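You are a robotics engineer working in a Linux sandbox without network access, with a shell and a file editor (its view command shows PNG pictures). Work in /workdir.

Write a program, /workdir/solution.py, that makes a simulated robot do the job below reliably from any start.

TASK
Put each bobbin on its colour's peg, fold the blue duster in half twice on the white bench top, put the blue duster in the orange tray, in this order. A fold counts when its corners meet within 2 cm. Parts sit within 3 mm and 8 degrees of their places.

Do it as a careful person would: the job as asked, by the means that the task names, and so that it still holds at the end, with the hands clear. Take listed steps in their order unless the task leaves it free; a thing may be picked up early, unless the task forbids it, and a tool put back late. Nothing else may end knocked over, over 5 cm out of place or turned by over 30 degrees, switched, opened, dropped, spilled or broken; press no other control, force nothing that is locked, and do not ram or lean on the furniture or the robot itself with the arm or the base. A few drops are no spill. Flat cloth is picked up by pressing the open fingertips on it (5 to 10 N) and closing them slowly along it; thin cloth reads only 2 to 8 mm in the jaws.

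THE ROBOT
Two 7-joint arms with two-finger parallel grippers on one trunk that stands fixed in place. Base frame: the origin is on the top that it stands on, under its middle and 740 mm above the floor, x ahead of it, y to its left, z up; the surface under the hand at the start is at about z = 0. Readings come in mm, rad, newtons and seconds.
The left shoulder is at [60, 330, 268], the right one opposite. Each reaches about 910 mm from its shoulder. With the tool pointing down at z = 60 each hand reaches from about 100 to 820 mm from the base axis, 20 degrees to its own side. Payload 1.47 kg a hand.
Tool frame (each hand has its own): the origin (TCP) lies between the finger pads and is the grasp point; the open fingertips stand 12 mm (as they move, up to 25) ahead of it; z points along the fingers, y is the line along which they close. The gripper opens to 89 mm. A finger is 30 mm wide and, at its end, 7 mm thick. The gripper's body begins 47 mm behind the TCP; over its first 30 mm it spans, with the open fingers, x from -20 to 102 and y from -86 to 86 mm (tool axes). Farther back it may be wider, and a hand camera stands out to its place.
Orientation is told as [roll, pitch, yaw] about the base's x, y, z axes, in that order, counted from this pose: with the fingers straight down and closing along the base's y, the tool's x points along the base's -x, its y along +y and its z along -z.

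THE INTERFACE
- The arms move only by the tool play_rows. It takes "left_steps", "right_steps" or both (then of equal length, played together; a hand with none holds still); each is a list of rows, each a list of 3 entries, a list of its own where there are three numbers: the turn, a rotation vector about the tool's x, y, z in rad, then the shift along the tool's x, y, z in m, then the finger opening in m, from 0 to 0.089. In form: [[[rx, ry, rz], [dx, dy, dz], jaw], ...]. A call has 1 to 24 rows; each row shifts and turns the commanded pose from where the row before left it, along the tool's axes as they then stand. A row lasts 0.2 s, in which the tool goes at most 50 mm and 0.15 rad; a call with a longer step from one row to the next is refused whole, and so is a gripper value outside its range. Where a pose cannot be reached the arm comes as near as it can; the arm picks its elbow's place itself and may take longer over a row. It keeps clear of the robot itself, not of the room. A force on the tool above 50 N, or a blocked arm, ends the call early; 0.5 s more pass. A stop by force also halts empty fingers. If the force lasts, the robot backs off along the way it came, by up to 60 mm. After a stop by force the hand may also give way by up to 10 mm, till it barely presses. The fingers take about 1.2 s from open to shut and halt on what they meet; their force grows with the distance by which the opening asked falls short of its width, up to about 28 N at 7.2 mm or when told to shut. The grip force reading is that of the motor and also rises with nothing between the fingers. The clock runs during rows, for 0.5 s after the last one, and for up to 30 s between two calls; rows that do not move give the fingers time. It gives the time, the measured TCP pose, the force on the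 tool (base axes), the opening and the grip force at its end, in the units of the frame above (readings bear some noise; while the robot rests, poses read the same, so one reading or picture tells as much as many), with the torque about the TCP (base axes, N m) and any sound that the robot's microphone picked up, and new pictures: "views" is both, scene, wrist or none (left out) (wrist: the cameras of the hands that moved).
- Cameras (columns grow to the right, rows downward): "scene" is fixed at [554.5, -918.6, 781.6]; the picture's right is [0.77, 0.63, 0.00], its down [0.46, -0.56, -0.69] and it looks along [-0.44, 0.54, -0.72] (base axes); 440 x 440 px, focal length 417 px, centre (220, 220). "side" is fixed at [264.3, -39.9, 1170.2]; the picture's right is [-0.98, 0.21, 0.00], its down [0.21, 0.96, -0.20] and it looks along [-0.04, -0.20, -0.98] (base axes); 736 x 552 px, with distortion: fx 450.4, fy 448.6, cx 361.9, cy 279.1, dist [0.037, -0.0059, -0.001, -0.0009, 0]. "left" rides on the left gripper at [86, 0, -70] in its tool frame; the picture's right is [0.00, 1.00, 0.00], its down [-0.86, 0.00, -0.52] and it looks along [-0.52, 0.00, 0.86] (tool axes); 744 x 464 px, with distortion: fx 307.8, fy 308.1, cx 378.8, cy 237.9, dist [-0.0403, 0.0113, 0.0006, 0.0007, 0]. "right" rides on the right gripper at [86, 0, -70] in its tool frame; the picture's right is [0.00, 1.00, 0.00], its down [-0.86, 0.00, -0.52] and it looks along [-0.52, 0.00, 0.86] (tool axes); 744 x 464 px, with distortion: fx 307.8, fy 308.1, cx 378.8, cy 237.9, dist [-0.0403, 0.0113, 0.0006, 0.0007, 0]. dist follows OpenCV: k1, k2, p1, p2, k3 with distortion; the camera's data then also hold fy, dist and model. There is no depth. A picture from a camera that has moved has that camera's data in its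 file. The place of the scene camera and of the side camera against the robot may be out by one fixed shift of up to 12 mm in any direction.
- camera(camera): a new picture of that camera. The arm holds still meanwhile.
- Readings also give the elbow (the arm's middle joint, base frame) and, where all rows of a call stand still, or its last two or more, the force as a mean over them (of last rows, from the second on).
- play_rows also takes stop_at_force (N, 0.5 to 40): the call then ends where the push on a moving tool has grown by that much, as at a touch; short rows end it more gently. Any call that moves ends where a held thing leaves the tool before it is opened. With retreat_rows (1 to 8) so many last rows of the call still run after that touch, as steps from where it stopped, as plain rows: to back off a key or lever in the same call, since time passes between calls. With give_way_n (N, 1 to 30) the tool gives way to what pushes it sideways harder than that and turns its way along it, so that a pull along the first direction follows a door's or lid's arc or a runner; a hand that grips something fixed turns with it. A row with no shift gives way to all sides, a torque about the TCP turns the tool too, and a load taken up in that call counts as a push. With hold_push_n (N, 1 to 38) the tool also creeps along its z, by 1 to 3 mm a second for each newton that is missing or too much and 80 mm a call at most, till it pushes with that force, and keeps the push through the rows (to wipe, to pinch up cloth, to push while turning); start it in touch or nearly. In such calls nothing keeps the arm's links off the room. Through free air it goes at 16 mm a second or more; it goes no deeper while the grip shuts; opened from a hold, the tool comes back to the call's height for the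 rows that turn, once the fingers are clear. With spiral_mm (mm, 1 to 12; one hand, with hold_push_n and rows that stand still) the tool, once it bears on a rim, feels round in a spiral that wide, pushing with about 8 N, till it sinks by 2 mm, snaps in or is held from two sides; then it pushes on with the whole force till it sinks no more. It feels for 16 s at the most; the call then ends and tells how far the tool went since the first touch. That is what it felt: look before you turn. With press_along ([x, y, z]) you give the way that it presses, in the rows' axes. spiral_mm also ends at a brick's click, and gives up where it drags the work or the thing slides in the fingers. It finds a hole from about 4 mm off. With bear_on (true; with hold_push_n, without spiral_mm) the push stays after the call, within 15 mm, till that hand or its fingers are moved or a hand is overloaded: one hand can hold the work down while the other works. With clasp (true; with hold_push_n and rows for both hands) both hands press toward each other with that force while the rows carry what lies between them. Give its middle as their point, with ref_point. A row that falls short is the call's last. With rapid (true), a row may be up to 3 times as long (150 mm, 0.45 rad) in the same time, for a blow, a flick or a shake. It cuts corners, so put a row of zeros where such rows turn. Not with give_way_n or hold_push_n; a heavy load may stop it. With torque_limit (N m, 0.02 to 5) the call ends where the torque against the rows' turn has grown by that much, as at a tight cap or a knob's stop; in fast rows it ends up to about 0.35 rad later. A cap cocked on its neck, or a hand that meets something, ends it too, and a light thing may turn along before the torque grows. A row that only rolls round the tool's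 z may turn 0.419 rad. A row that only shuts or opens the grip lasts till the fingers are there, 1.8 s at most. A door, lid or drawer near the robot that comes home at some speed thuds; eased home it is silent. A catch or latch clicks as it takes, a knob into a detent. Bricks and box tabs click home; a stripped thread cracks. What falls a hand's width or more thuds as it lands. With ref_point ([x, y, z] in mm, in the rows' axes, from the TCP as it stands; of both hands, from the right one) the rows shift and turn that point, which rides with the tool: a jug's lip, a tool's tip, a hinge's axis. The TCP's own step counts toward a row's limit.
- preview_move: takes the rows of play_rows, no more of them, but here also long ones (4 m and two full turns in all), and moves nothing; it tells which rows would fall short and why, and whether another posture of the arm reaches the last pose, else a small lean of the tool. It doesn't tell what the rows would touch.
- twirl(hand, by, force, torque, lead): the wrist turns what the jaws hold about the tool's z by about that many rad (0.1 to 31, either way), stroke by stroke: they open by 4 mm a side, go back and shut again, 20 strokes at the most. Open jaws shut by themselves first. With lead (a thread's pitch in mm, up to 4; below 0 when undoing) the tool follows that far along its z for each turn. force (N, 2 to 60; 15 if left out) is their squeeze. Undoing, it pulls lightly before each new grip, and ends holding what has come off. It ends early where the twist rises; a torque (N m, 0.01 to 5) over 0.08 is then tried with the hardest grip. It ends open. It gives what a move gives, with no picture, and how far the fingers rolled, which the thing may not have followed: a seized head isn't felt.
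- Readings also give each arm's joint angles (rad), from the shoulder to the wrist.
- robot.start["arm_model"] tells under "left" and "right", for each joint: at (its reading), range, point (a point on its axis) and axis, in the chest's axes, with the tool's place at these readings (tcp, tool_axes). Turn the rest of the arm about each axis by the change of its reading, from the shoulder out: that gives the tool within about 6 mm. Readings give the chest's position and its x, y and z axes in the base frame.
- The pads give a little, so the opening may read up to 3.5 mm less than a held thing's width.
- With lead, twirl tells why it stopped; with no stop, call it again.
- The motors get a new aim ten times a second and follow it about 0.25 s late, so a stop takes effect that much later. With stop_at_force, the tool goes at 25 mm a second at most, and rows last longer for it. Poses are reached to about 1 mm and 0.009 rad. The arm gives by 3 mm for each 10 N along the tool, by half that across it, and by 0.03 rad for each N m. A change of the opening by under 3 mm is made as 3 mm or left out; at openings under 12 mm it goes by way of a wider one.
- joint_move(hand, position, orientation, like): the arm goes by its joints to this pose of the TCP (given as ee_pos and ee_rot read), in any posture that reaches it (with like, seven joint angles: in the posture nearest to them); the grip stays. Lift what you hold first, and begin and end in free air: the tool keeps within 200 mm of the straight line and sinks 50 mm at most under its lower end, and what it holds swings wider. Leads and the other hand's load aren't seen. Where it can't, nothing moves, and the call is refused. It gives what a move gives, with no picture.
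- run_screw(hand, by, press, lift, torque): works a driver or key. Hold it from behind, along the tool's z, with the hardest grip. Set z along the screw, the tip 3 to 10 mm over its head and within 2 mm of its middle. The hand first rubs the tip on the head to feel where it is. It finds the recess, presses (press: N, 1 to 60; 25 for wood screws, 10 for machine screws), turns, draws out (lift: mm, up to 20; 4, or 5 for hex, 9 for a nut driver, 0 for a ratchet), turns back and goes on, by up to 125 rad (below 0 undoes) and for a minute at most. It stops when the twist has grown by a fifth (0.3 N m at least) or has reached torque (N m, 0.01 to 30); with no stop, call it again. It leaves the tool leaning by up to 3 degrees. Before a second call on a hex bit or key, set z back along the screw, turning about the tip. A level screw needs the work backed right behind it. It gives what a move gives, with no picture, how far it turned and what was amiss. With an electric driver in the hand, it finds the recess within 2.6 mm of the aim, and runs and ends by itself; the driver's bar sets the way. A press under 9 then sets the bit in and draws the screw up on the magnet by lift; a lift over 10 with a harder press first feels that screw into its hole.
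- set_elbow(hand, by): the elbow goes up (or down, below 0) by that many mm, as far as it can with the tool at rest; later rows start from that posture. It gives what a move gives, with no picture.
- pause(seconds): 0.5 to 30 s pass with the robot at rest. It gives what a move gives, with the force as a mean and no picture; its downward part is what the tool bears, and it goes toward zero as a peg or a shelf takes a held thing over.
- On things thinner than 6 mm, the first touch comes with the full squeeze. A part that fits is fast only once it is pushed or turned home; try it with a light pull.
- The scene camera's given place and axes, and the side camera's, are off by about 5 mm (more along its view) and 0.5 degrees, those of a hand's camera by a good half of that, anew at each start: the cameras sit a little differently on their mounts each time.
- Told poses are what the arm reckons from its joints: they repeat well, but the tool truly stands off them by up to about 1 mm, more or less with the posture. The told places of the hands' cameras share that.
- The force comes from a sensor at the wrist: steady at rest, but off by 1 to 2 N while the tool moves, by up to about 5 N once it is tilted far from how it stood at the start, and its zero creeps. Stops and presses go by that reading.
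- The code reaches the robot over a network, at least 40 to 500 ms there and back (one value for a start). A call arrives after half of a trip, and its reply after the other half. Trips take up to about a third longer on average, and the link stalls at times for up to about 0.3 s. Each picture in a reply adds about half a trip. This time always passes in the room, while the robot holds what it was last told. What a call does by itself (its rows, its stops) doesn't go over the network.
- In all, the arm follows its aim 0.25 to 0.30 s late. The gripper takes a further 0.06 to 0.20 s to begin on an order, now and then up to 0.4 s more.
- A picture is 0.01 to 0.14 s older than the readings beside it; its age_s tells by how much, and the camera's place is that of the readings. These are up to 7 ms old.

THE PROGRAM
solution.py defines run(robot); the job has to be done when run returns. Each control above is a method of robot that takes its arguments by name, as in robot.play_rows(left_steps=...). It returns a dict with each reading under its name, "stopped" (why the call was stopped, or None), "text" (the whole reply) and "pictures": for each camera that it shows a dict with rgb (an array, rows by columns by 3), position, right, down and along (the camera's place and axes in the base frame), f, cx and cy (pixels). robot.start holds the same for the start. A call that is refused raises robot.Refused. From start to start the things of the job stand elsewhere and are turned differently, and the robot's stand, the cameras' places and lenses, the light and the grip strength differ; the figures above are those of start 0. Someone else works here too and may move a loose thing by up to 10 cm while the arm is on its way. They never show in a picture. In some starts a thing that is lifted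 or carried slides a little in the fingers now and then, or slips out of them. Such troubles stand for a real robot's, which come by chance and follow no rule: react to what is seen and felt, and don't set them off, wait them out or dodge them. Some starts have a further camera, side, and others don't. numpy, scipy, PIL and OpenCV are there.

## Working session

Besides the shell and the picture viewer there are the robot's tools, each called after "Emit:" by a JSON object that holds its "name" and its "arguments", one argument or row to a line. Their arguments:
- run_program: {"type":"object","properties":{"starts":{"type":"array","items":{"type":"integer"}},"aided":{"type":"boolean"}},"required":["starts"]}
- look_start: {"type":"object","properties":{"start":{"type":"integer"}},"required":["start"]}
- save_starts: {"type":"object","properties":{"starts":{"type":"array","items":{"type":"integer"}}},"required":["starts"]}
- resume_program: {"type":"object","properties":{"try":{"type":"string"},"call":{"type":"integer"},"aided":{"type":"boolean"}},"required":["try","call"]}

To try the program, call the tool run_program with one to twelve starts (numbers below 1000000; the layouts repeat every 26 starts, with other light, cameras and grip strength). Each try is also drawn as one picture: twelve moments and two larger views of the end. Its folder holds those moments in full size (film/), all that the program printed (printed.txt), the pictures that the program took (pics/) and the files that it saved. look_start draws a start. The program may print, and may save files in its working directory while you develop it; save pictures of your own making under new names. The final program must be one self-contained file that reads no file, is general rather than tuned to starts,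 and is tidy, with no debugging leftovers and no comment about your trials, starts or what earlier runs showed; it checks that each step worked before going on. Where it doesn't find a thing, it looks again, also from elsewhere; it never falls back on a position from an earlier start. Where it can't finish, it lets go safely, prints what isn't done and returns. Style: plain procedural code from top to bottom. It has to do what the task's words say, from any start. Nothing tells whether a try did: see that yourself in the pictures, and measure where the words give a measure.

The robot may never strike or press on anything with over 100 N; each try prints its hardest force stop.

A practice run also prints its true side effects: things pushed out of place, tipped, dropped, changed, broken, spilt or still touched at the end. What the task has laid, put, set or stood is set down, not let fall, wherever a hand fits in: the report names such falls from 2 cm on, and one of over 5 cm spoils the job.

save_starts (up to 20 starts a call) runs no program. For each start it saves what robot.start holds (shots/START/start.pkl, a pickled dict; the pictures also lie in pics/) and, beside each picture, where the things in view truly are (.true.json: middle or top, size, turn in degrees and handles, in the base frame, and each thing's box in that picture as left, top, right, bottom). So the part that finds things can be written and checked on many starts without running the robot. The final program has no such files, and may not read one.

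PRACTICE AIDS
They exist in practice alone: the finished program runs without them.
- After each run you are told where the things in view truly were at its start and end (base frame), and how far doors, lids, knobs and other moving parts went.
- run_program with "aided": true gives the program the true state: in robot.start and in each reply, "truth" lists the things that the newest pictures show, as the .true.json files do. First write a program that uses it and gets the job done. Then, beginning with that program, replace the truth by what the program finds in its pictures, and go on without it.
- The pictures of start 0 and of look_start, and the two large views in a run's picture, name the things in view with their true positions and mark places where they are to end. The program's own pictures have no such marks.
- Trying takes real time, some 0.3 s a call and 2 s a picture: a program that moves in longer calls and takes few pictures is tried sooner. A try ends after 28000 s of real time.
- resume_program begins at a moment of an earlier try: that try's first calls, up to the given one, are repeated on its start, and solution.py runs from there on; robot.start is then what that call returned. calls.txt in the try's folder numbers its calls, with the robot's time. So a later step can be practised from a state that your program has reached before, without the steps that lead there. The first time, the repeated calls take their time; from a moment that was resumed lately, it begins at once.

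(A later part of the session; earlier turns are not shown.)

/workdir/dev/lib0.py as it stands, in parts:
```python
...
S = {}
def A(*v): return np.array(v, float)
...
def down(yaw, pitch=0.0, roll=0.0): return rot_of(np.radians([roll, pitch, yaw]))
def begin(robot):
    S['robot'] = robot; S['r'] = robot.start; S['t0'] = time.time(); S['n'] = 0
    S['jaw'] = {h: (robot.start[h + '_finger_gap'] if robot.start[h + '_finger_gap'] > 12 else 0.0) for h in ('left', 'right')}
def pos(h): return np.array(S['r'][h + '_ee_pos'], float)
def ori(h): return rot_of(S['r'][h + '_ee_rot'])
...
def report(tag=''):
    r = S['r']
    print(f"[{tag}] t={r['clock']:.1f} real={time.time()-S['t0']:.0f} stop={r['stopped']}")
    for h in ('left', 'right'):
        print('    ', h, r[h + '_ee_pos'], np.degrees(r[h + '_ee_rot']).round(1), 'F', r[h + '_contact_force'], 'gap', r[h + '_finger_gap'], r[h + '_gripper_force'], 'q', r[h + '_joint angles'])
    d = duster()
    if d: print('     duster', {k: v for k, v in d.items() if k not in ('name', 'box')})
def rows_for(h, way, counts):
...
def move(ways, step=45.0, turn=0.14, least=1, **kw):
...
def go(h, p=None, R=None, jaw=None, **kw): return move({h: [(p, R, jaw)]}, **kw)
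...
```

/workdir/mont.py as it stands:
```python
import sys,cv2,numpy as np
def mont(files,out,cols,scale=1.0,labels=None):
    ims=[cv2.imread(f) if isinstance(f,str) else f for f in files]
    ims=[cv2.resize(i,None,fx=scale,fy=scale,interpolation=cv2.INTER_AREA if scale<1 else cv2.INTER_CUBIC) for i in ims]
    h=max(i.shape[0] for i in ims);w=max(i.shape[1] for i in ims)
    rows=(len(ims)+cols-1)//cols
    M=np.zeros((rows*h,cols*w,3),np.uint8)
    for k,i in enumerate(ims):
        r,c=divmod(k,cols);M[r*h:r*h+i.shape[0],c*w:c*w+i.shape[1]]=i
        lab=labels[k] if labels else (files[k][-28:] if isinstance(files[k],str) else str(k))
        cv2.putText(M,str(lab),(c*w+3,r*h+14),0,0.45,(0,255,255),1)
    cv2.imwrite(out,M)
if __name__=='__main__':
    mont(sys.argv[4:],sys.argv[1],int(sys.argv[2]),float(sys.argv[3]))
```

View /workdir/v/a.png

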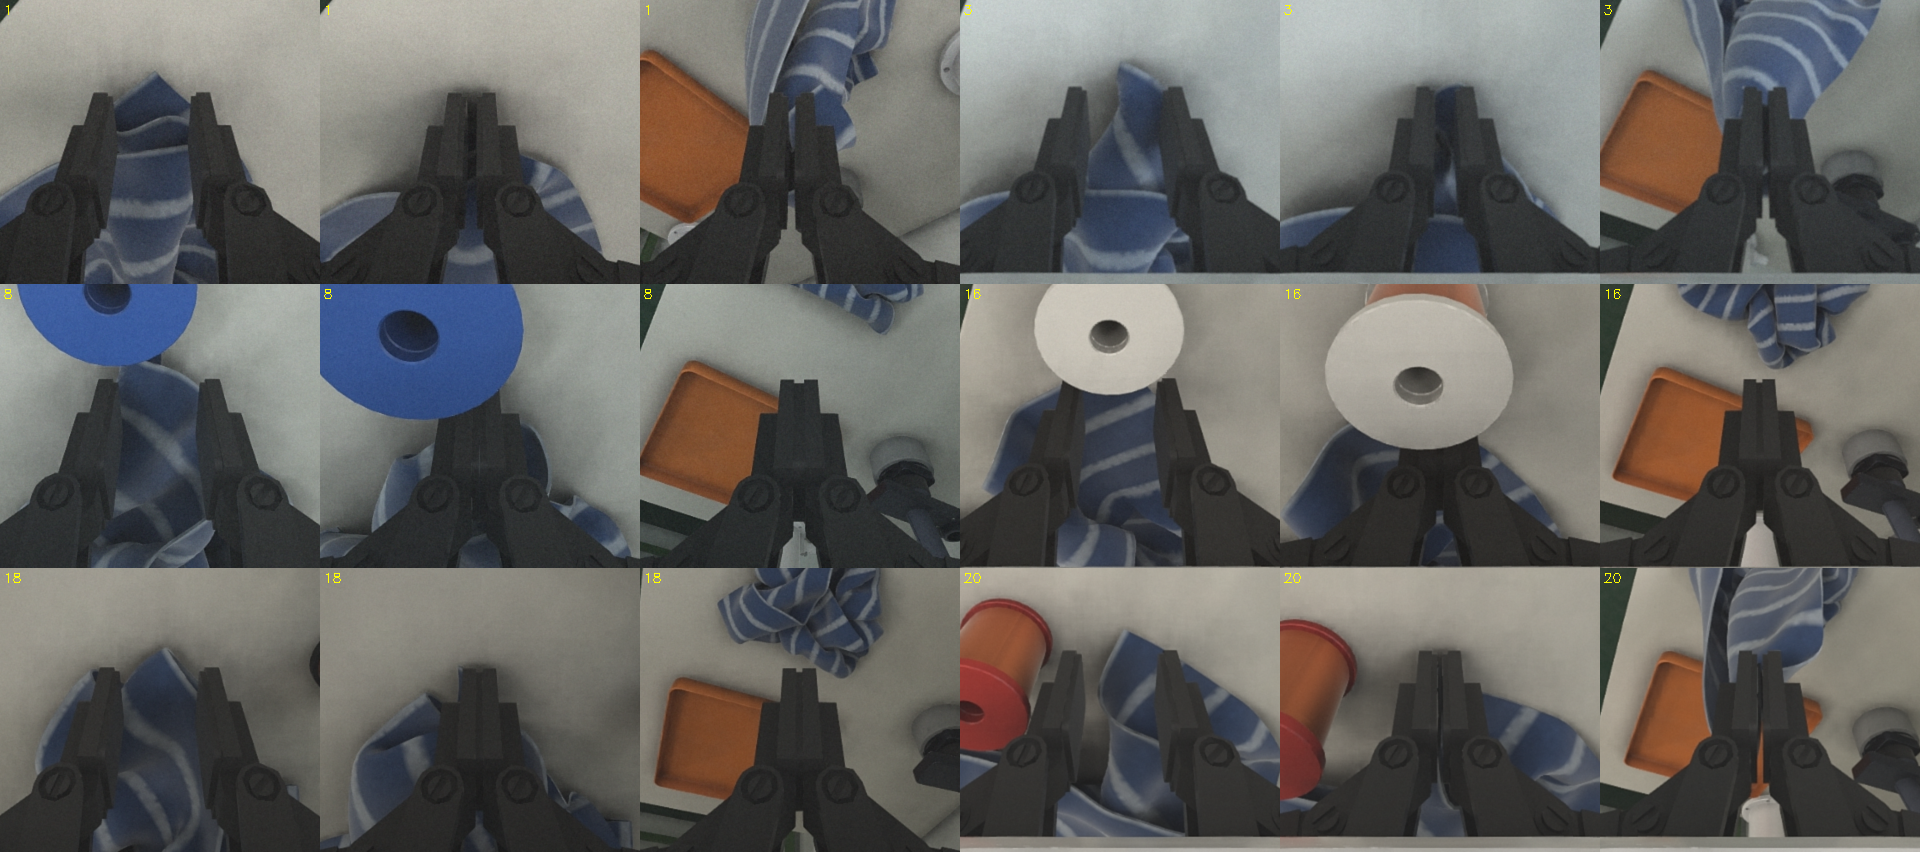

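```bash
cd /workdir; cat > dev/vis0.py <<'E'
import numpy as np, cv2, json, glob, pickle
def load(f):
    c = json.load(open(f.replace('.png', '.json')))
    c['rgb'] = cv2.imread(f)[:, :, ::-1].copy()
    return c
def truth(i):
    T = {}
    for j in (i, i + 26):
        for f in glob.glob(f'/workdir/shots/{j}/pics/*.true.json'):
            for t in json.load(open(f))['things']: T[t['name']] = t
    return T
def project(c, P):
    d = np.asarray(P, float) - np.asarray(c['position'])
    z = d @ np.asarray(c['along']); x = d @ np.asarray(c['right']) / z; y = d @ np.asarray(c['down']) / z
    k1, k2, p1, p2, k3 = c.get('dist', [0] * 5)
    r2 = x * x + y * y; k = 1 + r2 * (k1 + r2 * (k2 + r2 * k3))
    u = c['f'] * (x * k + 2 * p1 * x * y + p2 * (r2 + 2 * x * x)) + c['cx']
    v = c.get('fy', c['f']) * (y * k + p1 * (r2 + 2 * y * y) + 2 * p2 * x * y) + c['cy']
    bad = (z <= 1) | (r2 > 2.6)
    return np.where(bad, -99, u), np.where(bad, -99, v)
def rectify(c, x0, x1, y0, y1, z, res):
    X, Y = np.meshgrid(np.arange(x0, x1, res), np.arange(y0, y1, res), indexing='ij')
    u, v = project(c, np.stack([X, Y, np.full_like(X, z, dtype=float)], -1))
    return cv2.remap(np.ascontiguousarray(c['rgb']), u.astype(np.float32), v.astype(np.float32), cv2.INTER_LINEAR)
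E
python3 - <<'E'
import sys; sys.path.insert(0,'dev')
from vis0 import *
from mont import mont
ims=[]
for i in (0,2,3,5):
    T=truth(i); h=T['bobbin holder']['centre']
    c=load(f'shots/{i}/pics/000_right.png')
    ims.append(rectify(c,h[0]-130,h[0]+130,h[1]-130,h[1]+130,8,0.5)[:,:,::-1])
mont(ims,'v/a.png',4,0.9)
for i in range(26):
    T=truth(i); h=T['bobbin holder']; a=np.radians(h['yaw']); R=np.array([[np.cos(a),-np.sin(a)],[np.sin(a),np.cos(a)]])
    P=[np.array(h['centre'][:2])+R@[u,v] for u in (-66,0,66) for v in (-33,33)]
    B=[t['centre'][:2] for n,t in T.items() if 'wire' in n]
    d=lambda p:int(np.hypot(p[0]-60,p[1]+330))
    print(i,sorted(d(p) for p in P),sorted(d(p) for p in B), 'min bob dist',int(min(np.hypot(a[0]-b[0],a[1]-b[1]) for k,a in enumerate(B) for b in B[:k])))
E
```

```text
0 [146, 147, 211, 212, 276, 277] [277, 315, 339, 372, 420, 453] min bob dist 67
1 [193, 243, 245, 286, 302, 337] [134, 270, 314, 382, 448, 522] min bob dist 89
2 [171, 217, 228, 264, 288, 318] [239, 322, 372, 378, 440, 521] min bob dist 79
3 [116, 158, 177, 207, 241, 264] [257, 301, 367, 397, 439, 492] min bob dist 72
4 [162, 181, 218, 228, 241, 271] [221, 332, 360, 401, 415, 426] min bob dist 62
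5 [162, 171, 202, 228, 234, 258] [252, 319, 330, 385, 401, 460] min bob dist 74
6 [176, 188, 242, 251, 308, 315] [180, 185, 246, 258, 372, 463] min bob dist 82
7 [230, 265, 291, 311, 320, 358] [260, 369, 379, 388, 487, 530] min bob dist 77
8 [117, 144, 182, 191, 201, 237] [313, 363, 385, 450, 473, 556] min bob dist 90
9 [242, 255, 308, 318, 374, 382] [205, 326, 328, 358, 532, 539] min bob dist 70
10 [127, 176, 182, 220, 234, 268] [151, 254, 262, 342, 370, 391] min bob dist 81
11 [231, 254, 290, 295, 314, 344] [187, 239, 269, 373, 432, 466] min bob dist 86
12 [162, 168, 228, 232, 294, 297] [204, 254, 319, 415, 421, 498] min bob dist 91
13 [162, 202, 222, 253, 285, 310] [178, 262, 377, 390, 434, 495] min bob dist 114
14 [200, 240, 259, 291, 321, 347] [292, 352, 360, 394, 456, 470] min bob dist 93
15 [127, 128, 157, 192, 192, 213] [223, 226, 328, 328, 429, 436] min bob dist 103
16 [142, 163, 208, 223, 273, 285] [233, 288, 331, 354, 367, 529] min bob dist 81
17 [167, 216, 221, 260, 273, 309] [348, 365, 392, 416, 474, 532] min bob dist 80
18 [183, 194, 249, 257, 315, 322] [145, 198, 256, 336, 359, 430] min bob dist 76
19 [174, 210, 236, 263, 299, 322] [184, 342, 366, 375, 429, 558] min bob dist 87
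20 [157, 173, 210, 223, 235, 263] [231, 338, 339, 358, 394, 430] min bob dist 82
21 [145, 184, 207, 234, 235, 277] [248, 286, 383, 396, 492, 557] min bob dist 90
22 [173, 224, 225, 266, 282, 316] [116, 317, 423, 436, 503, 545] min bob dist 76
23 [127, 139, 177, 193, 201, 229] [333, 360, 375, 422, 449, 506] min bob dist 86
24 [198, 220, 258, 263, 280, 311] [161, 258, 268, 372, 376, 382] min bob dist 91
25 [186, 236, 239, 280, 292, 329] [253, 302, 359, 385, 457, 473] min bob dist 78
```

View /workdir/v/a.png

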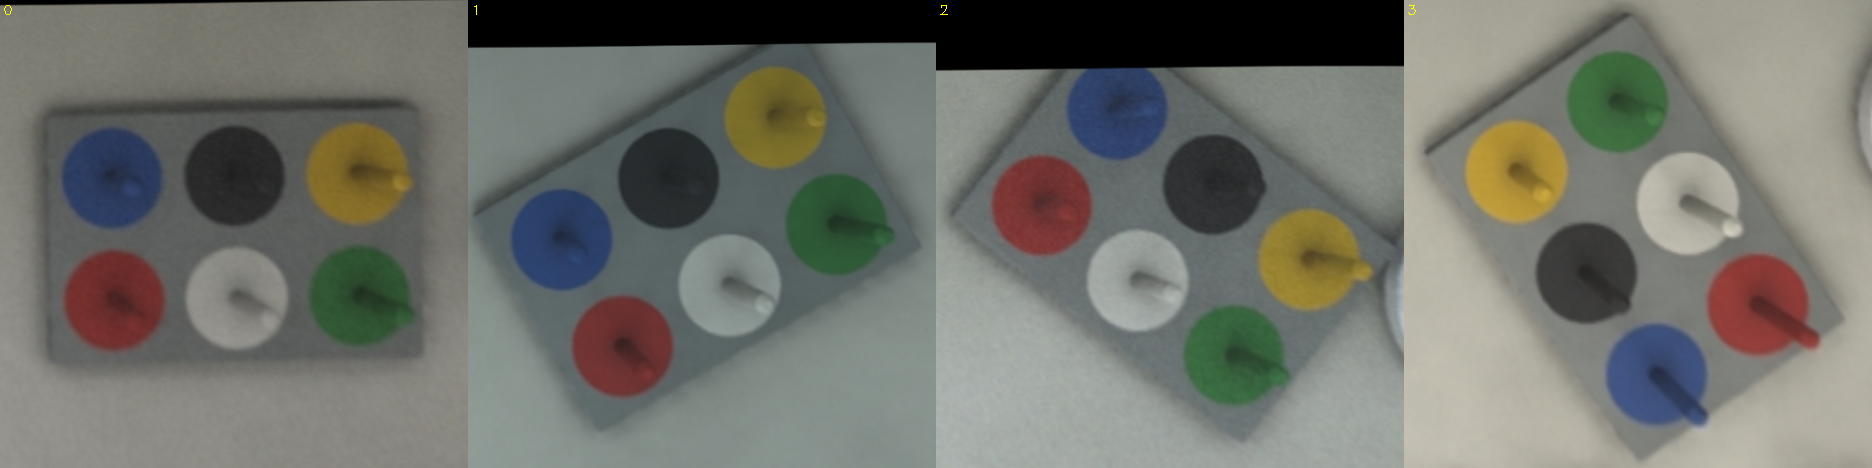

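```bash
cd /workdir; cat >> dev/lib0.py <<'E'
def log(*a):
    with open('log.txt', 'a') as f: print(*a, file=f)
_print = print
print_real = _print
def preview(h, way, counts):
    j = S['jaw'][h]
    rows = rows_for(h, way, counts); S['jaw'][h] = j
    return S['robot'].preview_move(**{h + '_steps': rows})
E
sed -i 's/^    print(f"\[{tag}\]/    log(f"[{tag}]/; s/^        print(.    ., h/        log("    ", h/; s/^    if d: print(/    if d: log(/' dev/lib0.py
cat > dev/e3.py <<'E'
def run(robot):
    begin(robot)
    go('left', (400, 250, 350), down(60), None)
    B = A(60, -330, 0)
    az = -70
    u = A(np.cos(np.radians(az)), np.sin(np.radians(az)), 0)
    go('right', B + 330 * u + A(0, 0, 150), down(az + 30), 50)
    first = True
    for dy in (20, 45, 90, 135, 180, 225, 270, 315, 340):
        go('right', B + 330 * u + A(0, 0, 150), down(az + dy), 50); report(f'dy {dy}')
        for tilt in (0, 15, 30, 45):
            s = 1 if np.cos(np.radians(dy)) > -0.01 else -1
            R = down(az + dy, s * tilt)
            r = preview('right', [(B + 260 * u + A(0, 0, 44), R, 50), (B + 100 * u + A(0, 0, 44), R, 50)], [4, 16])
            if first: log(r); first = False
            log('PREVIEW', dy, s * tilt, R[:, 2].round(2), r['text'][:700])
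E
cat dev/lib0.py dev/e3.py > solution.py
```

```text
(no output)
```

Emit:
{"name": "run_program", "arguments": {
  "starts": [0]
}}

```text
start 0: the program ran to its end; ended at 32 s after 47 calls; force stops 0; side effects: none; picture: runs/005_start0/film.png
truly, at the start (base frame, mm): bobbin holder middle [61.0, -539.0, 24.0], turned 91.0 degrees; red wire bobbin middle [276.0, -560.0, 23.0], turned 75.0 degrees; white wire bobbin middle [372.0, -533.0, 23.0], turned -3.0 degrees; green wire bobbin middle [382.0, -600.0, 23.0], turned 54.0 degrees; blue wire bobbin middle [393.0, -397.0, 23.0], turned 12.0 degrees; black wire bobbin middle [303.0, -465.0, 23.0], turned -161.0 degrees; yellow wire bobbin middle [319.0, -702.0, 23.0], turned 135.0 degrees; blue duster middle [256.0, -198.0, 19.0], its own corners [[223.0, -225.0, 1.0], [145.0, -143.0, 1.0], [313.0, -187.0, 1.0], [335.0, -334.0, 1.0]], 29% lying open; white bench top top [110.0, -260.0, 0.0], turned 90.0 degrees; cloth tray top [260.0, 125.0, 4.0], turned 90.0 degrees; orange tray middle [260.0, 125.0, 14.0], turned 90.0 degrees
truly, at the end (base frame, mm): bobbin holder middle [61.0, -539.0, 24.0], turned 91.0 degrees; red wire bobbin middle [276.0, -560.0, 23.0], turned 75.0 degrees; white wire bobbin middle [372.0, -533.0, 23.0], turned -3.0 degrees; green wire bobbin middle [382.0, -600.0, 23.0], turned 54.0 degrees; blue wire bobbin middle [393.0, -397.0, 23.0], turned 12.0 degrees; black wire bobbin middle [303.0, -465.0, 23.0], turned -161.0 degrees; yellow wire bobbin middle [319.0, -702.0, 23.0], turned 135.0 degrees; blue duster middle [256.0, -198.0, 19.0], its own corners [[223.0, -225.0, 1.0], [145.0, -143.0, 1.0], [313.0, -187.0, 1.0], [335.0, -334.0, 1.0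]], 29% lying open; white bench top top [110.0, -260.0, 0.0], turned 90.0 degrees; cloth tray top [260.0, 125.0, 4.0], turned 90.0 degrees; orange tray middle [260.0, 125.0, 14.0], turned 90.0 degrees
```

```bash
cd /workdir; d=$(ls -d runs/* | tail -1); ls $d; grep -v '     left' $d/log.txt | cut -c1-500 | head -40
```

```text
calls.txt
film
film.png
log.txt
pics
printed.txt
solution.py
[dy 20] t=5.8 real=5 stop=None
     right [172.6, -639.3, 149.3] [ -0.2   0.1 -49.8] F [-0.2, 0.5, -0.1] gap 49.7 0.0 q [-1.494, -0.386, 0.274, 2.649, 0.129, 0.869, 2.688]
{'stopped': None, 'text': "right hand would fall short: row 10, 11, 12, 13, 14, 15, 16, 17, 18, 19, 20 (row 10: the arm would meet the robot's body; short by 4.0 mm and 0.0 rad; no clear posture reaches the last pose from here)", 'right hand would fall short': "row 10, 11, 12, 13, 14, 15, 16, 17, 18, 19, 20 (row 10: the arm would meet the robot's body; short by 4.0 mm and 0.0 rad; no clear posture reaches the last pose from here)", 'pictures': {}}
PREVIEW 20 0 [ 0.  0. -1.] right hand would fall short: row 10, 11, 12, 13, 14, 15, 16, 17, 18, 19, 20 (row 10: the arm would meet the robot's body; short by 4.0 mm and 0.0 rad; no clear posture reaches the last pose from here)
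PREVIEW 20 15 [-0.17  0.2  -0.97] right hand would fall short: row 16, 17, 18, 19, 20 (row 16: the arm would meet the robot's body; short by 5.0 mm and 0.0 rad; no clear posture reaches the last pose from here)
PREVIEW 20 30 [-0.32  0.38 -0.87] right hand would fall short: row 19, 20 (row 19: the arm would meet the robot's body; short by 9.0 mm and 0.0 rad; no clear posture reaches the last pose from here; it does with the tool turned by [0.297, -0.349, -0.262] rad about the base axes)
PREVIEW 20 45 [-0.45  0.54 -0.71] right hand would fall short: row 20 (row 20: the arm would meet the robot's body; short by 7.0 mm and 0.0 rad; no clear posture reaches the last pose from here; it does with the tool turned by [0.454, 0.035, -0.262] rad about the base axes)
[dy 45] t=8.7 real=10 stop=None
     right [172.7, -640.0, 150.4] [  0.3  -0.2 -24.9] F [0.3, 0.0, 0.1] gap 49.7 0.1 q [-1.452, -0.377, 0.227, 2.642, 0.117, 0.873, 2.26]
PREVIEW 45 0 [ 0.  0. -1.] right hand would fall short: row 12, 13, 14, 15, 16, 17, 18, 19, 20 (row 12: the arm would meet the robot's body; short by 10.0 mm and 0.0 rad; no clear posture reaches the last pose from here)
PREVIEW 45 15 [-0.23  0.11 -0.97] right hand would fall short: row 17, 18, 19, 20 (row 17: joint 4, 7 at its end (1 is at the shoulder); short by 9.0 mm and 0.0 rad; no clear posture reaches the last pose from here)
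PREVIEW 45 30 [-0.45  0.21 -0.87] right hand would fall short: row 20 (row 20: the arm would meet the robot's body; short by 10.0 mm and 0.0 rad; no clear posture reaches the last pose from here)
PREVIEW 45 45 [-0.64  0.3  -0.71] right hand would fall short: row 19, 20 (row 19: the arm would meet the robot's body; short by 4.0 mm and 0.0 rad; no clear posture reaches the last pose from here)
[dy 90] t=11.9 real=16 stop=None
     right [172.6, -640.2, 150.4] [ 0.   0.1 20. ] F [-0.1, 0.1, -0.1] gap 49.7 0.1 q [-1.312, -0.37, 0.093, 2.646, 0.042, 0.866, 1.538]
PREVIEW 90 0 [ 0.  0. -1.] right hand would fall short: row 13, 14, 15, 16, 17, 18, 19, 20 (row 13: joint 4 at its end (1 is at the shoulder); short by 10.0 mm and 0.0 rad; no clear posture reaches the last pose from here)
PREVIEW 90 15 [-0.24 -0.09 -0.97] right hand would fall short: row 13, 16, 17, 18, 19, 20 (row 13: the arm would meet the robot's body; short by 5.0 mm and 0.0 rad; no clear posture reaches the last pose from here)
PREVIEW 90 30 [-0.47 -0.17 -0.87] right hand would fall short: row 16, 17, 18, 19, 20 (row 16: the arm would meet the robot's body; short by 6.0 mm and 0.0 rad; no clear posture reaches the last pose from here)
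PREVIEW 90 45 [-0.66 -0.24 -0.71] right hand would fall short: row 16, 17, 18, 19, 20 (row 16: the arm would meet the robot's body; short by 8.0 mm and 0.0 rad; no clear posture reaches the last pose from here)
[dy 135] t=15.2 real=22 stop=None
     right [172.4, -640.4, 149.1] [ 0.1  0.1 64.9] F [0.0, 0.4, 0.0] gap 49.7 0.0 q [-1.176, -0.368, -0.047, 2.648, -0.024, 0.862, 0.805]
PREVIEW 135 0 [ 0.  0. -1.] right hand would fall short: row 13, 14, 15, 16, 17, 18, 19, 20 (row 13: joint 4 at its end (1 is at the shoulder); short by 9.0 mm and 0.0 rad; no clear posture reaches the last pose from here)
PREVIEW 135 -15 [ 0.11  0.23 -0.97] right hand would fall short: row 19, 20 (row 19: joint 4 at its end (1 is at the shoulder); short by 5.0 mm and 0.0 rad; no clear posture reaches the last pose from here)
PREVIEW 135 -30 [ 0.21  0.45 -0.87] right hand would fall short: row 20 (row 20: the arm would meet the robot's body; short by 9.0 mm and 0.0 rad; no clear posture reaches the last pose from here)
PREVIEW 135 -45 [ 0.3   0.64 -0.71] right hand would fall short: row 20 (row 20: the arm would meet the robot's body; short by 12.0 mm and 0.0 rad; no clear posture reaches the last pose from here)
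[dy 180] t=18.4 real=27 stop=None
     right [173.4, -640.4, 150.2] [1.000e-01 1.000e-01 1.101e+02] F [-0.4, 0.2, -0.1] gap 49.7 0.1 q [-1.073, -0.374, -0.147, 2.646, -0.072, 0.864, 0.058]
PREVIEW 180 0 [ 0.  0. -1.] right hand would fall short: row 14, 15, 16, 17, 18, 19, 20 (row 14: joint 2, 4 at its end (1 is at the shoulder); short by 11.0 mm and 0.0 rad; no clear posture reaches the last pose from here; it does with the tool turned by [0.227, 0.471, 0.0] rad about the base axes)
PREVIEW 180 -15 [-0.09  0.24 -0.97] right hand would fall short: row 20 (row 20: the arm would meet the robot's body; short by 4.0 mm and 0.0 rad; no clear posture reaches the last pose from here; it does with the tool turned by [0.122, 0.227, 0.052] rad about the base axes)
PREVIEW 180 -30 [-0.17  0.47 -0.87] every row is in reach
PREVIEW 180 -45 [-0.24  0.66 -0.71] every row is in reach
[dy 225] t=21.6 real=32 stop=None
     right [173.7, -639.7, 151.1] [-2.000e-01  1.000e-01  1.548e+02] F [-0.3, 0.0, 0.2] gap 49.7 0.1 q [-0.932, -0.386, -0.288, 2.642, -0.134, 0.876, -0.672]
PREVIEW 225 0 [ 0.  0. -1.] right hand would fall short: row 13, 14, 15, 16, 17, 18, 19, 20 (row 13: joint 4 at its end (1 is at the shoulder); short by 5.0 mm and 0.0 rad; no clear posture reaches the last pose from here)
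PREVIEW 225 -15 [-0.23  0.11 -0.97] right hand would fall short: row 20 (row 20: joint 2, 4 at its end (1 is at the shoulder); short by 11.0 mm and 0.0 rad; no clear posture reaches the last pose from here)
PREVIEW 225 -30 [-0.45  0.21 -0.87] right hand would fall short: row 20 (row 20: the arm would meet the robot's body; short by 10.0 mm and 0.0 rad; no clear posture reaches the last pose from here)
PREVIEW 225 -45 [-0.64  0.3  -0.71] right hand would fall short: row 19, 20 (row 19: the arm would meet the robot's body; short by 4.0 mm and 0.0 rad; no clear posture reaches the last pose from here)
[dy 270] t=24.9 real=38 stop=None
     right [172.2, -640.1, 149.2] [  -0.2    0.  -159.9] F [-0.1, -0.1, -0.2] gap 49.7 0.2 q [-0.789, -0.4, -0.433, 2.641, -0.213, 0.883, -1.405]
PREVIEW 270 0 [ 0.  0. -1.] right hand would fall short: row 14, 15, 16, 17, 18, 19, 20 (row 14: joint 2, 4 at its end (1 is at the shoulder); short by 11.0 mm and 0.0 rad; no clear posture reaches the last pose from here)
```

```bash
cd /workdir; cat > dev/bob_aided.py <<'E'
BASE = {'right': A(60, -330, 0), 'left': A(60, 330, 0)}
def things():
    S.setdefault('T', {})
    for t in S['r'].get('truth', []) or []: S['T'][t['name']] = t
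    return S['T']
def polar(h, p):
    d = A(*p[:2]) - BASE[h][:2]
    return np.linalg.norm(d), np.degrees(np.arctan2(d[1], d[0]))
def arc(h, p1, R1, jaw=None, rmin=0):
    p0, R0 = pos(h), ori(h)
    (r0, a0), (r1, a1) = polar(h, p0), polar(h, p1)
    n = int(abs(a1 - a0) / 20) + 1
    def split(R, a):
        yaw = np.degrees(np.arctan2(-R[0, 1], R[1, 1]))
        rel = (yaw - a) % 360
        return rel, Rot.from_euler('z', -yaw, degrees=True).as_matrix() @ R
    (d0, T0), (d1, T1) = split(R0, a0), split(R1, a1)
    n = max(n, int(abs(d1 - d0) / 60) + 1)
    way = []
    for k in range(1, n + 1):
        t = k / n; a = a0 + t * (a1 - a0); r = r0 + t * (r1 - r0)
        T = T0 @ Rot.from_rotvec(t * Rot.from_matrix(T0.T @ T1).as_rotvec()).as_matrix()
        R = Rot.from_euler('z', a + d0 + t * (d1 - d0), degrees=True).as_matrix() @ T
        way.append((BASE[h] + A(r * np.cos(np.radians(a)), r * np.sin(np.radians(a)), p0[2] + t * (p1[2] - p0[2])), R, jaw))
    return way
def bobbins_aided(robot, views='none'):
    things()
    h = 'right'
    T = things(); H = T['bobbin holder']; a = np.radians(H['yaw']); Rh = np.array([[np.cos(a), -np.sin(a)], [np.sin(a), np.cos(a)]])
    grid = dict(blue=(-68, 34), black=(0, 34), yellow=(68, 34), red=(-68, -34), white=(0, -34), green=(68, -34))
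    pegs = {c: A(*H['centre'][:2]) + Rh @ g for c, g in grid.items()}
    left = set(grid)
    for c in sorted(grid, key=lambda c: polar(h, pegs[c])[0]):
        b = A(*things()[c + ' wire bobbin']['centre'][:2]); left.discard(c)
        rb, ab = polar(h, b); rp, ap = polar(h, pegs[c])
        tilt = -np.clip((205 - min(rb, rp)) / 85 * 16, 0, 20)
        best = None
        for dy in (np.arange(140, 221, 10) if tilt < 0 else np.arange(90, 271, 10)):
            y = np.radians(ab + dy); v = A(-np.sin(y), np.cos(y))
            cl = min([70] + [np.linalg.norm(b + s * 36 * v - A(*T[o + ' wire bobbin']['centre'][:2])) for o in left for s in (-1, 1)]) - abs(dy - 180) * 0.05
            if best is None or cl > best[0]: best = (cl, dy)
        R = down(ab + best[1], tilt)
        move({h: arc(h, A(*b, 125), R, 62)}, views=views); report(c + ' hover')
        go(h, A(*b, 30), R, 62, step=30, views=views); report('down')
        go(h, None, None, 0, views=views); report('grip'); log(things()[c + ' wire bobbin'])
        R = down(ap + 180, tilt)
        go(h, A(*b, 100))
        move({h: arc(h, A(*pegs[c], 100), R)}); report('over')
        go(h, A(*pegs[c], 86), R, views=views); report('over2'); log(things()[c + ' wire bobbin'], pegs[c])
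        go(h, A(*pegs[c], 34), R, step=5, stop_at_force=4, views=views); report('inserted'); log(things()[c + ' wire bobbin'], pegs[c])
        go(h, None, None, 52)
        go(h, A(*pegs[c], 125), R, views=views); report('up'); log(things()[c + ' wire bobbin'], pegs[c])
E
cat > dev/e4.py <<'E'
def run(robot):
    begin(robot); things()
    h = 'right'
    move({'left': arc('left', A(380, 330, 380), down(100), 89)}); report('park')
    H = things()['bobbin holder']['centre']
    r, a = polar(h, pos(h))
    if a > 0:
        go(h, A(430, -400, 320), down(0))
    for az, r, z, dy, pitch in ((-70, 380, 380, 180, 20), (-20, 400, 380, 180, 20), (30, 400, 380, 180, 20)):
        p = BASE[h] + A(r * np.cos(np.radians(az)), r * np.sin(np.radians(az)), z)
        move({h: arc(h, p, down(az + dy, pitch), 89)}, views='wrist'); report('survey')
    rh, ah = polar(h, H)
    for dy, z, rr in ((180, 130, 260), (100, 200, 280), (260, 200, 280)):
        p = BASE[h] + A(rr * np.cos(np.radians(ah)), rr * np.sin(np.radians(ah)), z)
        move({h: arc(h, p, down(ah + dy, 0), 89)}, views='wrist'); report('holder')
    bobbins_aided(robot, 'wrist')
E
cat dev/lib0.py dev/bob_aided.py dev/e4.py > solution.py
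```

```text
(no output)
```

Emit:
{"name": "run_program", "arguments": {
  "starts": [3,10,15,22,24,4],
  "aided": true
}}

```text
start 3: the program ran to its end; ended at 130 s after 61 calls; force stops 0; side effects: none; picture: runs/006_start3/film.png
truly, at the start (base frame, mm): bobbin holder middle [25.0, -517.0, 24.0], turned 52.0 degrees; red wire bobbin middle [247.0, -567.0, 23.0], turned 81.0 degrees; white wire bobbin middle [378.0, -569.0, 23.0], turned 68.0 degrees; green wire bobbin middle [387.0, -497.0, 23.0], turned -112.0 degrees; blue wire bobbin middle [331.0, -741.0, 23.0], turned 96.0 degrees; black wire bobbin middle [280.0, -463.0, 23.0], turned -143.0 degrees; yellow wire bobbin middle [339.0, -669.0, 23.0], turned -1.0 degrees; blue duster middle [302.0, -249.0, 20.0], its own corners [[279.0, -280.0, 1.0], [196.0, -205.0, 1.0], [386.0, -241.0, 1.0], [389.0, -383.0, 1.0]], 25% lying open; white bench top top [110.0, -260.0, 0.0], turned 90.0 degrees; cloth tray top [260.0, 125.0, 4.0], turned 90.0 degrees; orange tray middle [260.0, 125.0, 14.0], turned 90.0 degrees
truly, at the end (base frame, mm): bobbin holder middle [25.0, -517.0, 24.0], turned 52.0 degrees; red wire bobbin middle [10.0, -591.0, 33.0], turned 42.0 degrees; white wire bobbin middle [51.0, -538.0, 33.0], turned 13.0 degrees; green wire bobbin middle [93.0, -484.0, 33.0], turned -122.0 degrees; blue wire bobbin middle [-43.0, -549.0, 33.0], turned 37.0 degrees; black wire bobbin middle [-2.0, -496.0, 33.0], turned 138.0 degrees; yellow wire bobbin middle [418.0, -703.0, 23.0], turned 84.0 degrees; blue duster middle [302.0, -249.0, 20.0], its own corners [[279.0, -280.0, 1.0], [196.0, -205.0, 1.0], [386.0, -241.0, 1.0], [389.0, -383.0, 1.0]], 25% lying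 open; white bench top top [110.0, -260.0, 0.0], turned 90.0 degrees; cloth tray top [260.0, 125.0, 4.0], turned 90.0 degrees; orange tray middle [260.0, 125.0, 14.0], turned 90.0 degrees

start 10: the program ran to its end; ended at 102 s after 61 calls; force stops 0; side effects: pressed on near wall with the arm or base; picture: runs/006_start10/film.png
truly, at the start (base frame, mm): bobbin holder middle [99.0, -523.0, 24.0], turned 143.0 degrees; red wire bobbin middle [211.0, -331.0, 23.0], turned -127.0 degrees; white wire bobbin middle [402.0, -315.0, 23.0], turned -165.0 degrees; green wire bobbin middle [321.0, -304.0, 23.0], turned 60.0 degrees; blue wire bobbin middle [301.0, -411.0, 23.0], turned -99.0 degrees; black wire bobbin middle [431.0, -456.0, 23.0], turned -1.0 degrees; yellow wire bobbin middle [343.0, -569.0, 23.0], turned -167.0 degrees; blue duster middle [339.0, -68.0, 20.0], its own corners [[311.0, -86.0, 1.0], [261.0, 19.0, 3.0], [400.0, -87.0, 1.0], [354.0, -229.0, 1.0]], 23% lying open; white bench top top [160.0, -110.0, 0.0], turned 90.0 degrees; cloth tray top [310.0, 275.0, 4.0], turned 90.0 degrees; orange tray middle [310.0, 275.0, 14.0], turned 90.0 degrees
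truly, at the end (base frame, mm): bobbin holder middle [85.0, -529.0, 24.0], turned 149.0 degrees; red wire bobbin middle [211.0, -331.0, 23.0], turned -127.0 degrees; white wire bobbin middle [402.0, -315.0, 23.0], turned -165.0 degrees; green wire bobbin middle [44.0, -465.0, 33.0], turned 0.0 degrees; blue wire bobbin middle [301.0, -411.0, 23.0], turned -99.0 degrees; black wire bobbin middle [431.0, -456.0, 23.0], turned -1.0 degrees; yellow wire bobbin middle [343.0, -569.0, 23.0], turned -167.0 degrees; blue duster middle [339.0, -68.0, 20.0], its own corners [[311.0, -86.0, 1.0], [261.0, 19.0, 3.0], [400.0, -87.0, 1.0], [354.0, -229.0, 1.0]], 23% lying open; white bench top top [160.0, -110.0, 0.0], turned 90.0 degrees; cloth tray top [310.0, 275.0, 4.0], turned 90.0 degrees; orange tray middle [310.0, 275.0, 14.0], turned 90.0 degrees

start 15: the program ran to its end; ended at 142 s after 61 calls; force stops 0; side effects: none; picture: runs/006_start15/film.png
truly, at the start (base frame, mm): bobbin holder middle [37.0, -172.0, 24.0], turned 177.0 degrees; red wire bobbin middle [450.0, -150.0, 23.0], turned 56.0 degrees; white wire bobbin middle [349.0, -174.0, 23.0], turned -65.0 degrees; green wire bobbin middle [463.0, -498.0, 23.0], turned -85.0 degrees; blue wire bobbin middle [262.0, -433.0, 23.0], turned -79.0 degrees; black wire bobbin middle [283.0, -312.0, 23.0], turned -74.0 degrees; yellow wire bobbin middle [371.0, -435.0, 23.0], turned 89.0 degrees; blue duster middle [350.0, 18.0, 22.0], its own corners [[341.0, -5.0, 1.0], [232.0, 32.0, 8.0], [376.0, 26.0, 20.0], [421.0, -102.0, 1.0]], 21% lying open; white bench top top [160.0, -10.0, 0.0], turned 90.0 degrees; cloth tray top [310.0, 375.0, 4.0], turned 90.0 degrees
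truly, at the end (base frame, mm): bobbin holder middle [37.0, -172.0, 24.0], turned 177.0 degrees; red wire bobbin middle [106.0, -141.0, 33.0], turned 108.0 degrees; white wire bobbin middle [39.0, -138.0, 33.0], turned 1.0 degrees; green wire bobbin middle [33.0, -85.0, 29.0], turned 46.0 degrees; blue wire bobbin middle [103.0, -209.0, 33.0], turned 18.0 degrees; black wire bobbin middle [35.0, -205.0, 33.0], turned 23.0 degrees; yellow wire bobbin middle [-33.0, -203.0, 33.0], turned -126.0 degrees; blue duster middle [350.0, 18.0, 22.0], its own corners [[341.0, -5.0, 1.0], [232.0, 32.0, 8.0], [376.0, 26.0, 20.0], [421.0, -102.0, 1.0]], 21% lying open; white bench top top [160.0, -10.0, 0.0], turned 90.0 degrees; cloth tray top [310.0, 375.0, 4.0], turned 90.0 degrees; orange tray middle [310.0, 375.0, 14.0], turned 90.0 degrees

start 22: the program ran to its end; ended at 135 s after 61 calls; force stops 0; side effects: none; picture: runs/006_start22/film.png
truly, at the start (base frame, mm): bobbin holder middle [85.0, -573.0, 24.0], turned -124.0 degrees; red wire bobbin middle [313.0, -521.0, 23.0], turned 109.0 degrees; white wire bobbin middle [447.0, -532.0, 23.0], turned 90.0 degrees; green wire bobbin middle [170.0, -367.0, 23.0], turned -73.0 degrees; blue wire bobbin middle [449.0, -712.0, 23.0], turned -104.0 degrees; black wire bobbin middle [392.0, -593.0, 23.0], turned 82.0 degrees; yellow wire bobbin middle [460.0, -636.0, 23.0], turned -7.0 degrees; blue duster middle [344.0, -152.0, 21.0], its own corners [[330.0, -182.0, 1.0], [218.0, -113.0, 1.0], [418.0, -135.0, 1.0], [458.0, -275.0, 9.0]], 24% lying open; white bench top top [160.0, -210.0, 0.0], turned 90.0 degrees; cloth tray top [310.0, 175.0, 4.0], turned 90.0 degrees; orange tray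 middle [310.0, 175.0, 14.0], turned 90.0 degrees
truly, at the end (base frame, mm): bobbin holder middle [88.0, -572.0, 24.0], turned -125.0 degrees; red wire bobbin middle [99.0, -497.0, 33.0], turned 140.0 degrees; white wire bobbin middle [34.0, -570.0, 31.0], turned -48.0 degrees; green wire bobbin middle [170.0, -367.0, 23.0], turned -73.0 degrees; blue wire bobbin middle [154.0, -536.0, 33.0], turned -82.0 degrees; black wire bobbin middle [116.0, -592.0, 33.0], turned 49.0 degrees; yellow wire bobbin middle [77.0, -647.0, 33.0], turned -43.0 degrees; blue duster middle [344.0, -152.0, 21.0], its own corners [[330.0, -182.0, 1.0], [218.0, -113.0, 1.0], [418.0, -135.0, 1.0], [458.0, -275.0, 9.0]], 24% lying open; white bench top top [160.0, -210.0, 0.0], turned 90.0 degrees; cloth tray top [310.0, 175.0, 4.0], turned 90.0 degrees; orange tray middle [310.0, 175.0, 14.0], turned 90.0 degrees

start 24: the program ran to its end; ended at 107 s after 65 calls; force stops 0; side effects: none; picture: runs/006_start24/film.png
truly, at the start (base frame, mm): bobbin holder middle [188.0, -115.0, 24.0], turned -6.0 degrees; red wire bobbin middle [442.0, -328.0, 23.0], turned -144.0 degrees; white wire bobbin middle [371.0, -118.0, 23.0], turned -110.0 degrees; green wire bobbin middle [221.0, -339.0, 23.0], turned -69.0 degrees; blue wire bobbin middle [316.0, -249.0, 23.0], turned 134.0 degrees; black wire bobbin middle [409.0, -201.0, 23.0], turned -172.0 degrees; yellow wire bobbin middle [318.0, -343.0, 23.0], turned -85.0 degrees; blue duster middle [355.0, 122.0, 21.0], its own corners [[334.0, 92.0, 1.0], [254.0, 175.0, 1.0], [418.0, 119.0, 1.0], [441.0, -18.0, 9.0]], 24% lying open; white bench top top [160.0, 90.0, 0.0], turned 90.0 degrees; cloth tray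 top [310.0, 475.0, 4.0], turned 90.0 degrees; orange tray middle [310.0, 475.0, 14.0], turned 90.0 degrees
truly, at the end (base frame, mm): bobbin holder middle [188.0, -115.0, 24.0], turned -6.0 degrees; red wire bobbin middle [442.0, -328.0, 23.0], turned -144.0 degrees; white wire bobbin middle [184.0, -149.0, 33.0], turned -131.0 degrees; green wire bobbin middle [251.0, -157.0, 33.0], turned -9.0 degrees; blue wire bobbin middle [124.0, -74.0, 33.0], turned 161.0 degrees; black wire bobbin middle [191.0, -81.0, 33.0], turned -129.0 degrees; yellow wire bobbin middle [259.0, -89.0, 33.0], turned -29.0 degrees; blue duster middle [355.0, 122.0, 21.0], its own corners [[334.0, 92.0, 1.0], [254.0, 175.0, 1.0], [418.0, 119.0, 1.0], [441.0, -18.0, 9.0]], 24% lying open; white bench top top [160.0, 90.0, 0.0], turned 90.0 degrees; cloth tray top [310.0, 475.0, 4.0], turned 90.0 degrees; orange tray middle [310.0, 475.0, 14.0], turned 90.0 degrees

start 4: the program ran to its end; ended at 131 s after 61 calls; force stops 0; side effects: none; picture: runs/006_start4/film.png
truly, at the start (base frame, mm): bobbin holder middle [160.0, -516.0, 24.0], turned -129.0 degrees; red wire bobbin middle [328.0, -571.0, 23.0], turned -82.0 degrees; white wire bobbin middle [347.0, -631.0, 23.0], turned -179.0 degrees; green wire bobbin middle [414.0, -568.0, 23.0], turned 57.0 degrees; blue wire bobbin middle [273.0, -268.0, 23.0], turned 21.0 degrees; black wire bobbin middle [392.0, -347.0, 23.0], turned 103.0 degrees; yellow wire bobbin middle [460.0, -298.0, 23.0], turned -175.0 degrees; blue duster middle [353.0, -66.0, 20.0], its own corners [[337.0, -98.0, 1.0], [237.0, -42.0, 1.0], [439.0, -57.0, 1.0], [414.0, -201.0, 5.0]], 24% lying open; white bench top top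 [160.0, -110.0, 0.0], turned 90.0 degrees; cloth tray top [310.0, 275.0, 4.0], turned 90.0 degrees
truly, at the end (base frame, mm): bobbin holder middle [160.0, -516.0, 24.0], turned -129.0 degrees; red wire bobbin middle [177.0, -442.0, 33.0], turned -74.0 degrees; white wire bobbin middle [134.0, -494.0, 33.0], turned 125.0 degrees; green wire bobbin middle [91.0, -547.0, 33.0], turned 28.0 degrees; blue wire bobbin middle [229.0, -484.0, 33.0], turned -37.0 degrees; black wire bobbin middle [186.0, -538.0, 33.0], turned 38.0 degrees; yellow wire bobbin middle [143.0, -589.0, 33.0], turned 108.0 degrees; blue duster middle [353.0, -66.0, 20.0], its own corners [[337.0, -98.0, 1.0], [237.0, -42.0, 1.0], [439.0, -57.0, 1.0], [414.0, -201.0, 5.0]], 24% lying open; white bench top top [160.0, -110.0, 0.0], turned 90.0 degrees; cloth tray top [310.0, 275.0, 4.0], turned 90.0 degrees; orange tray middle [310.0, 275.0, 14.0], turned 90.0 degrees
```

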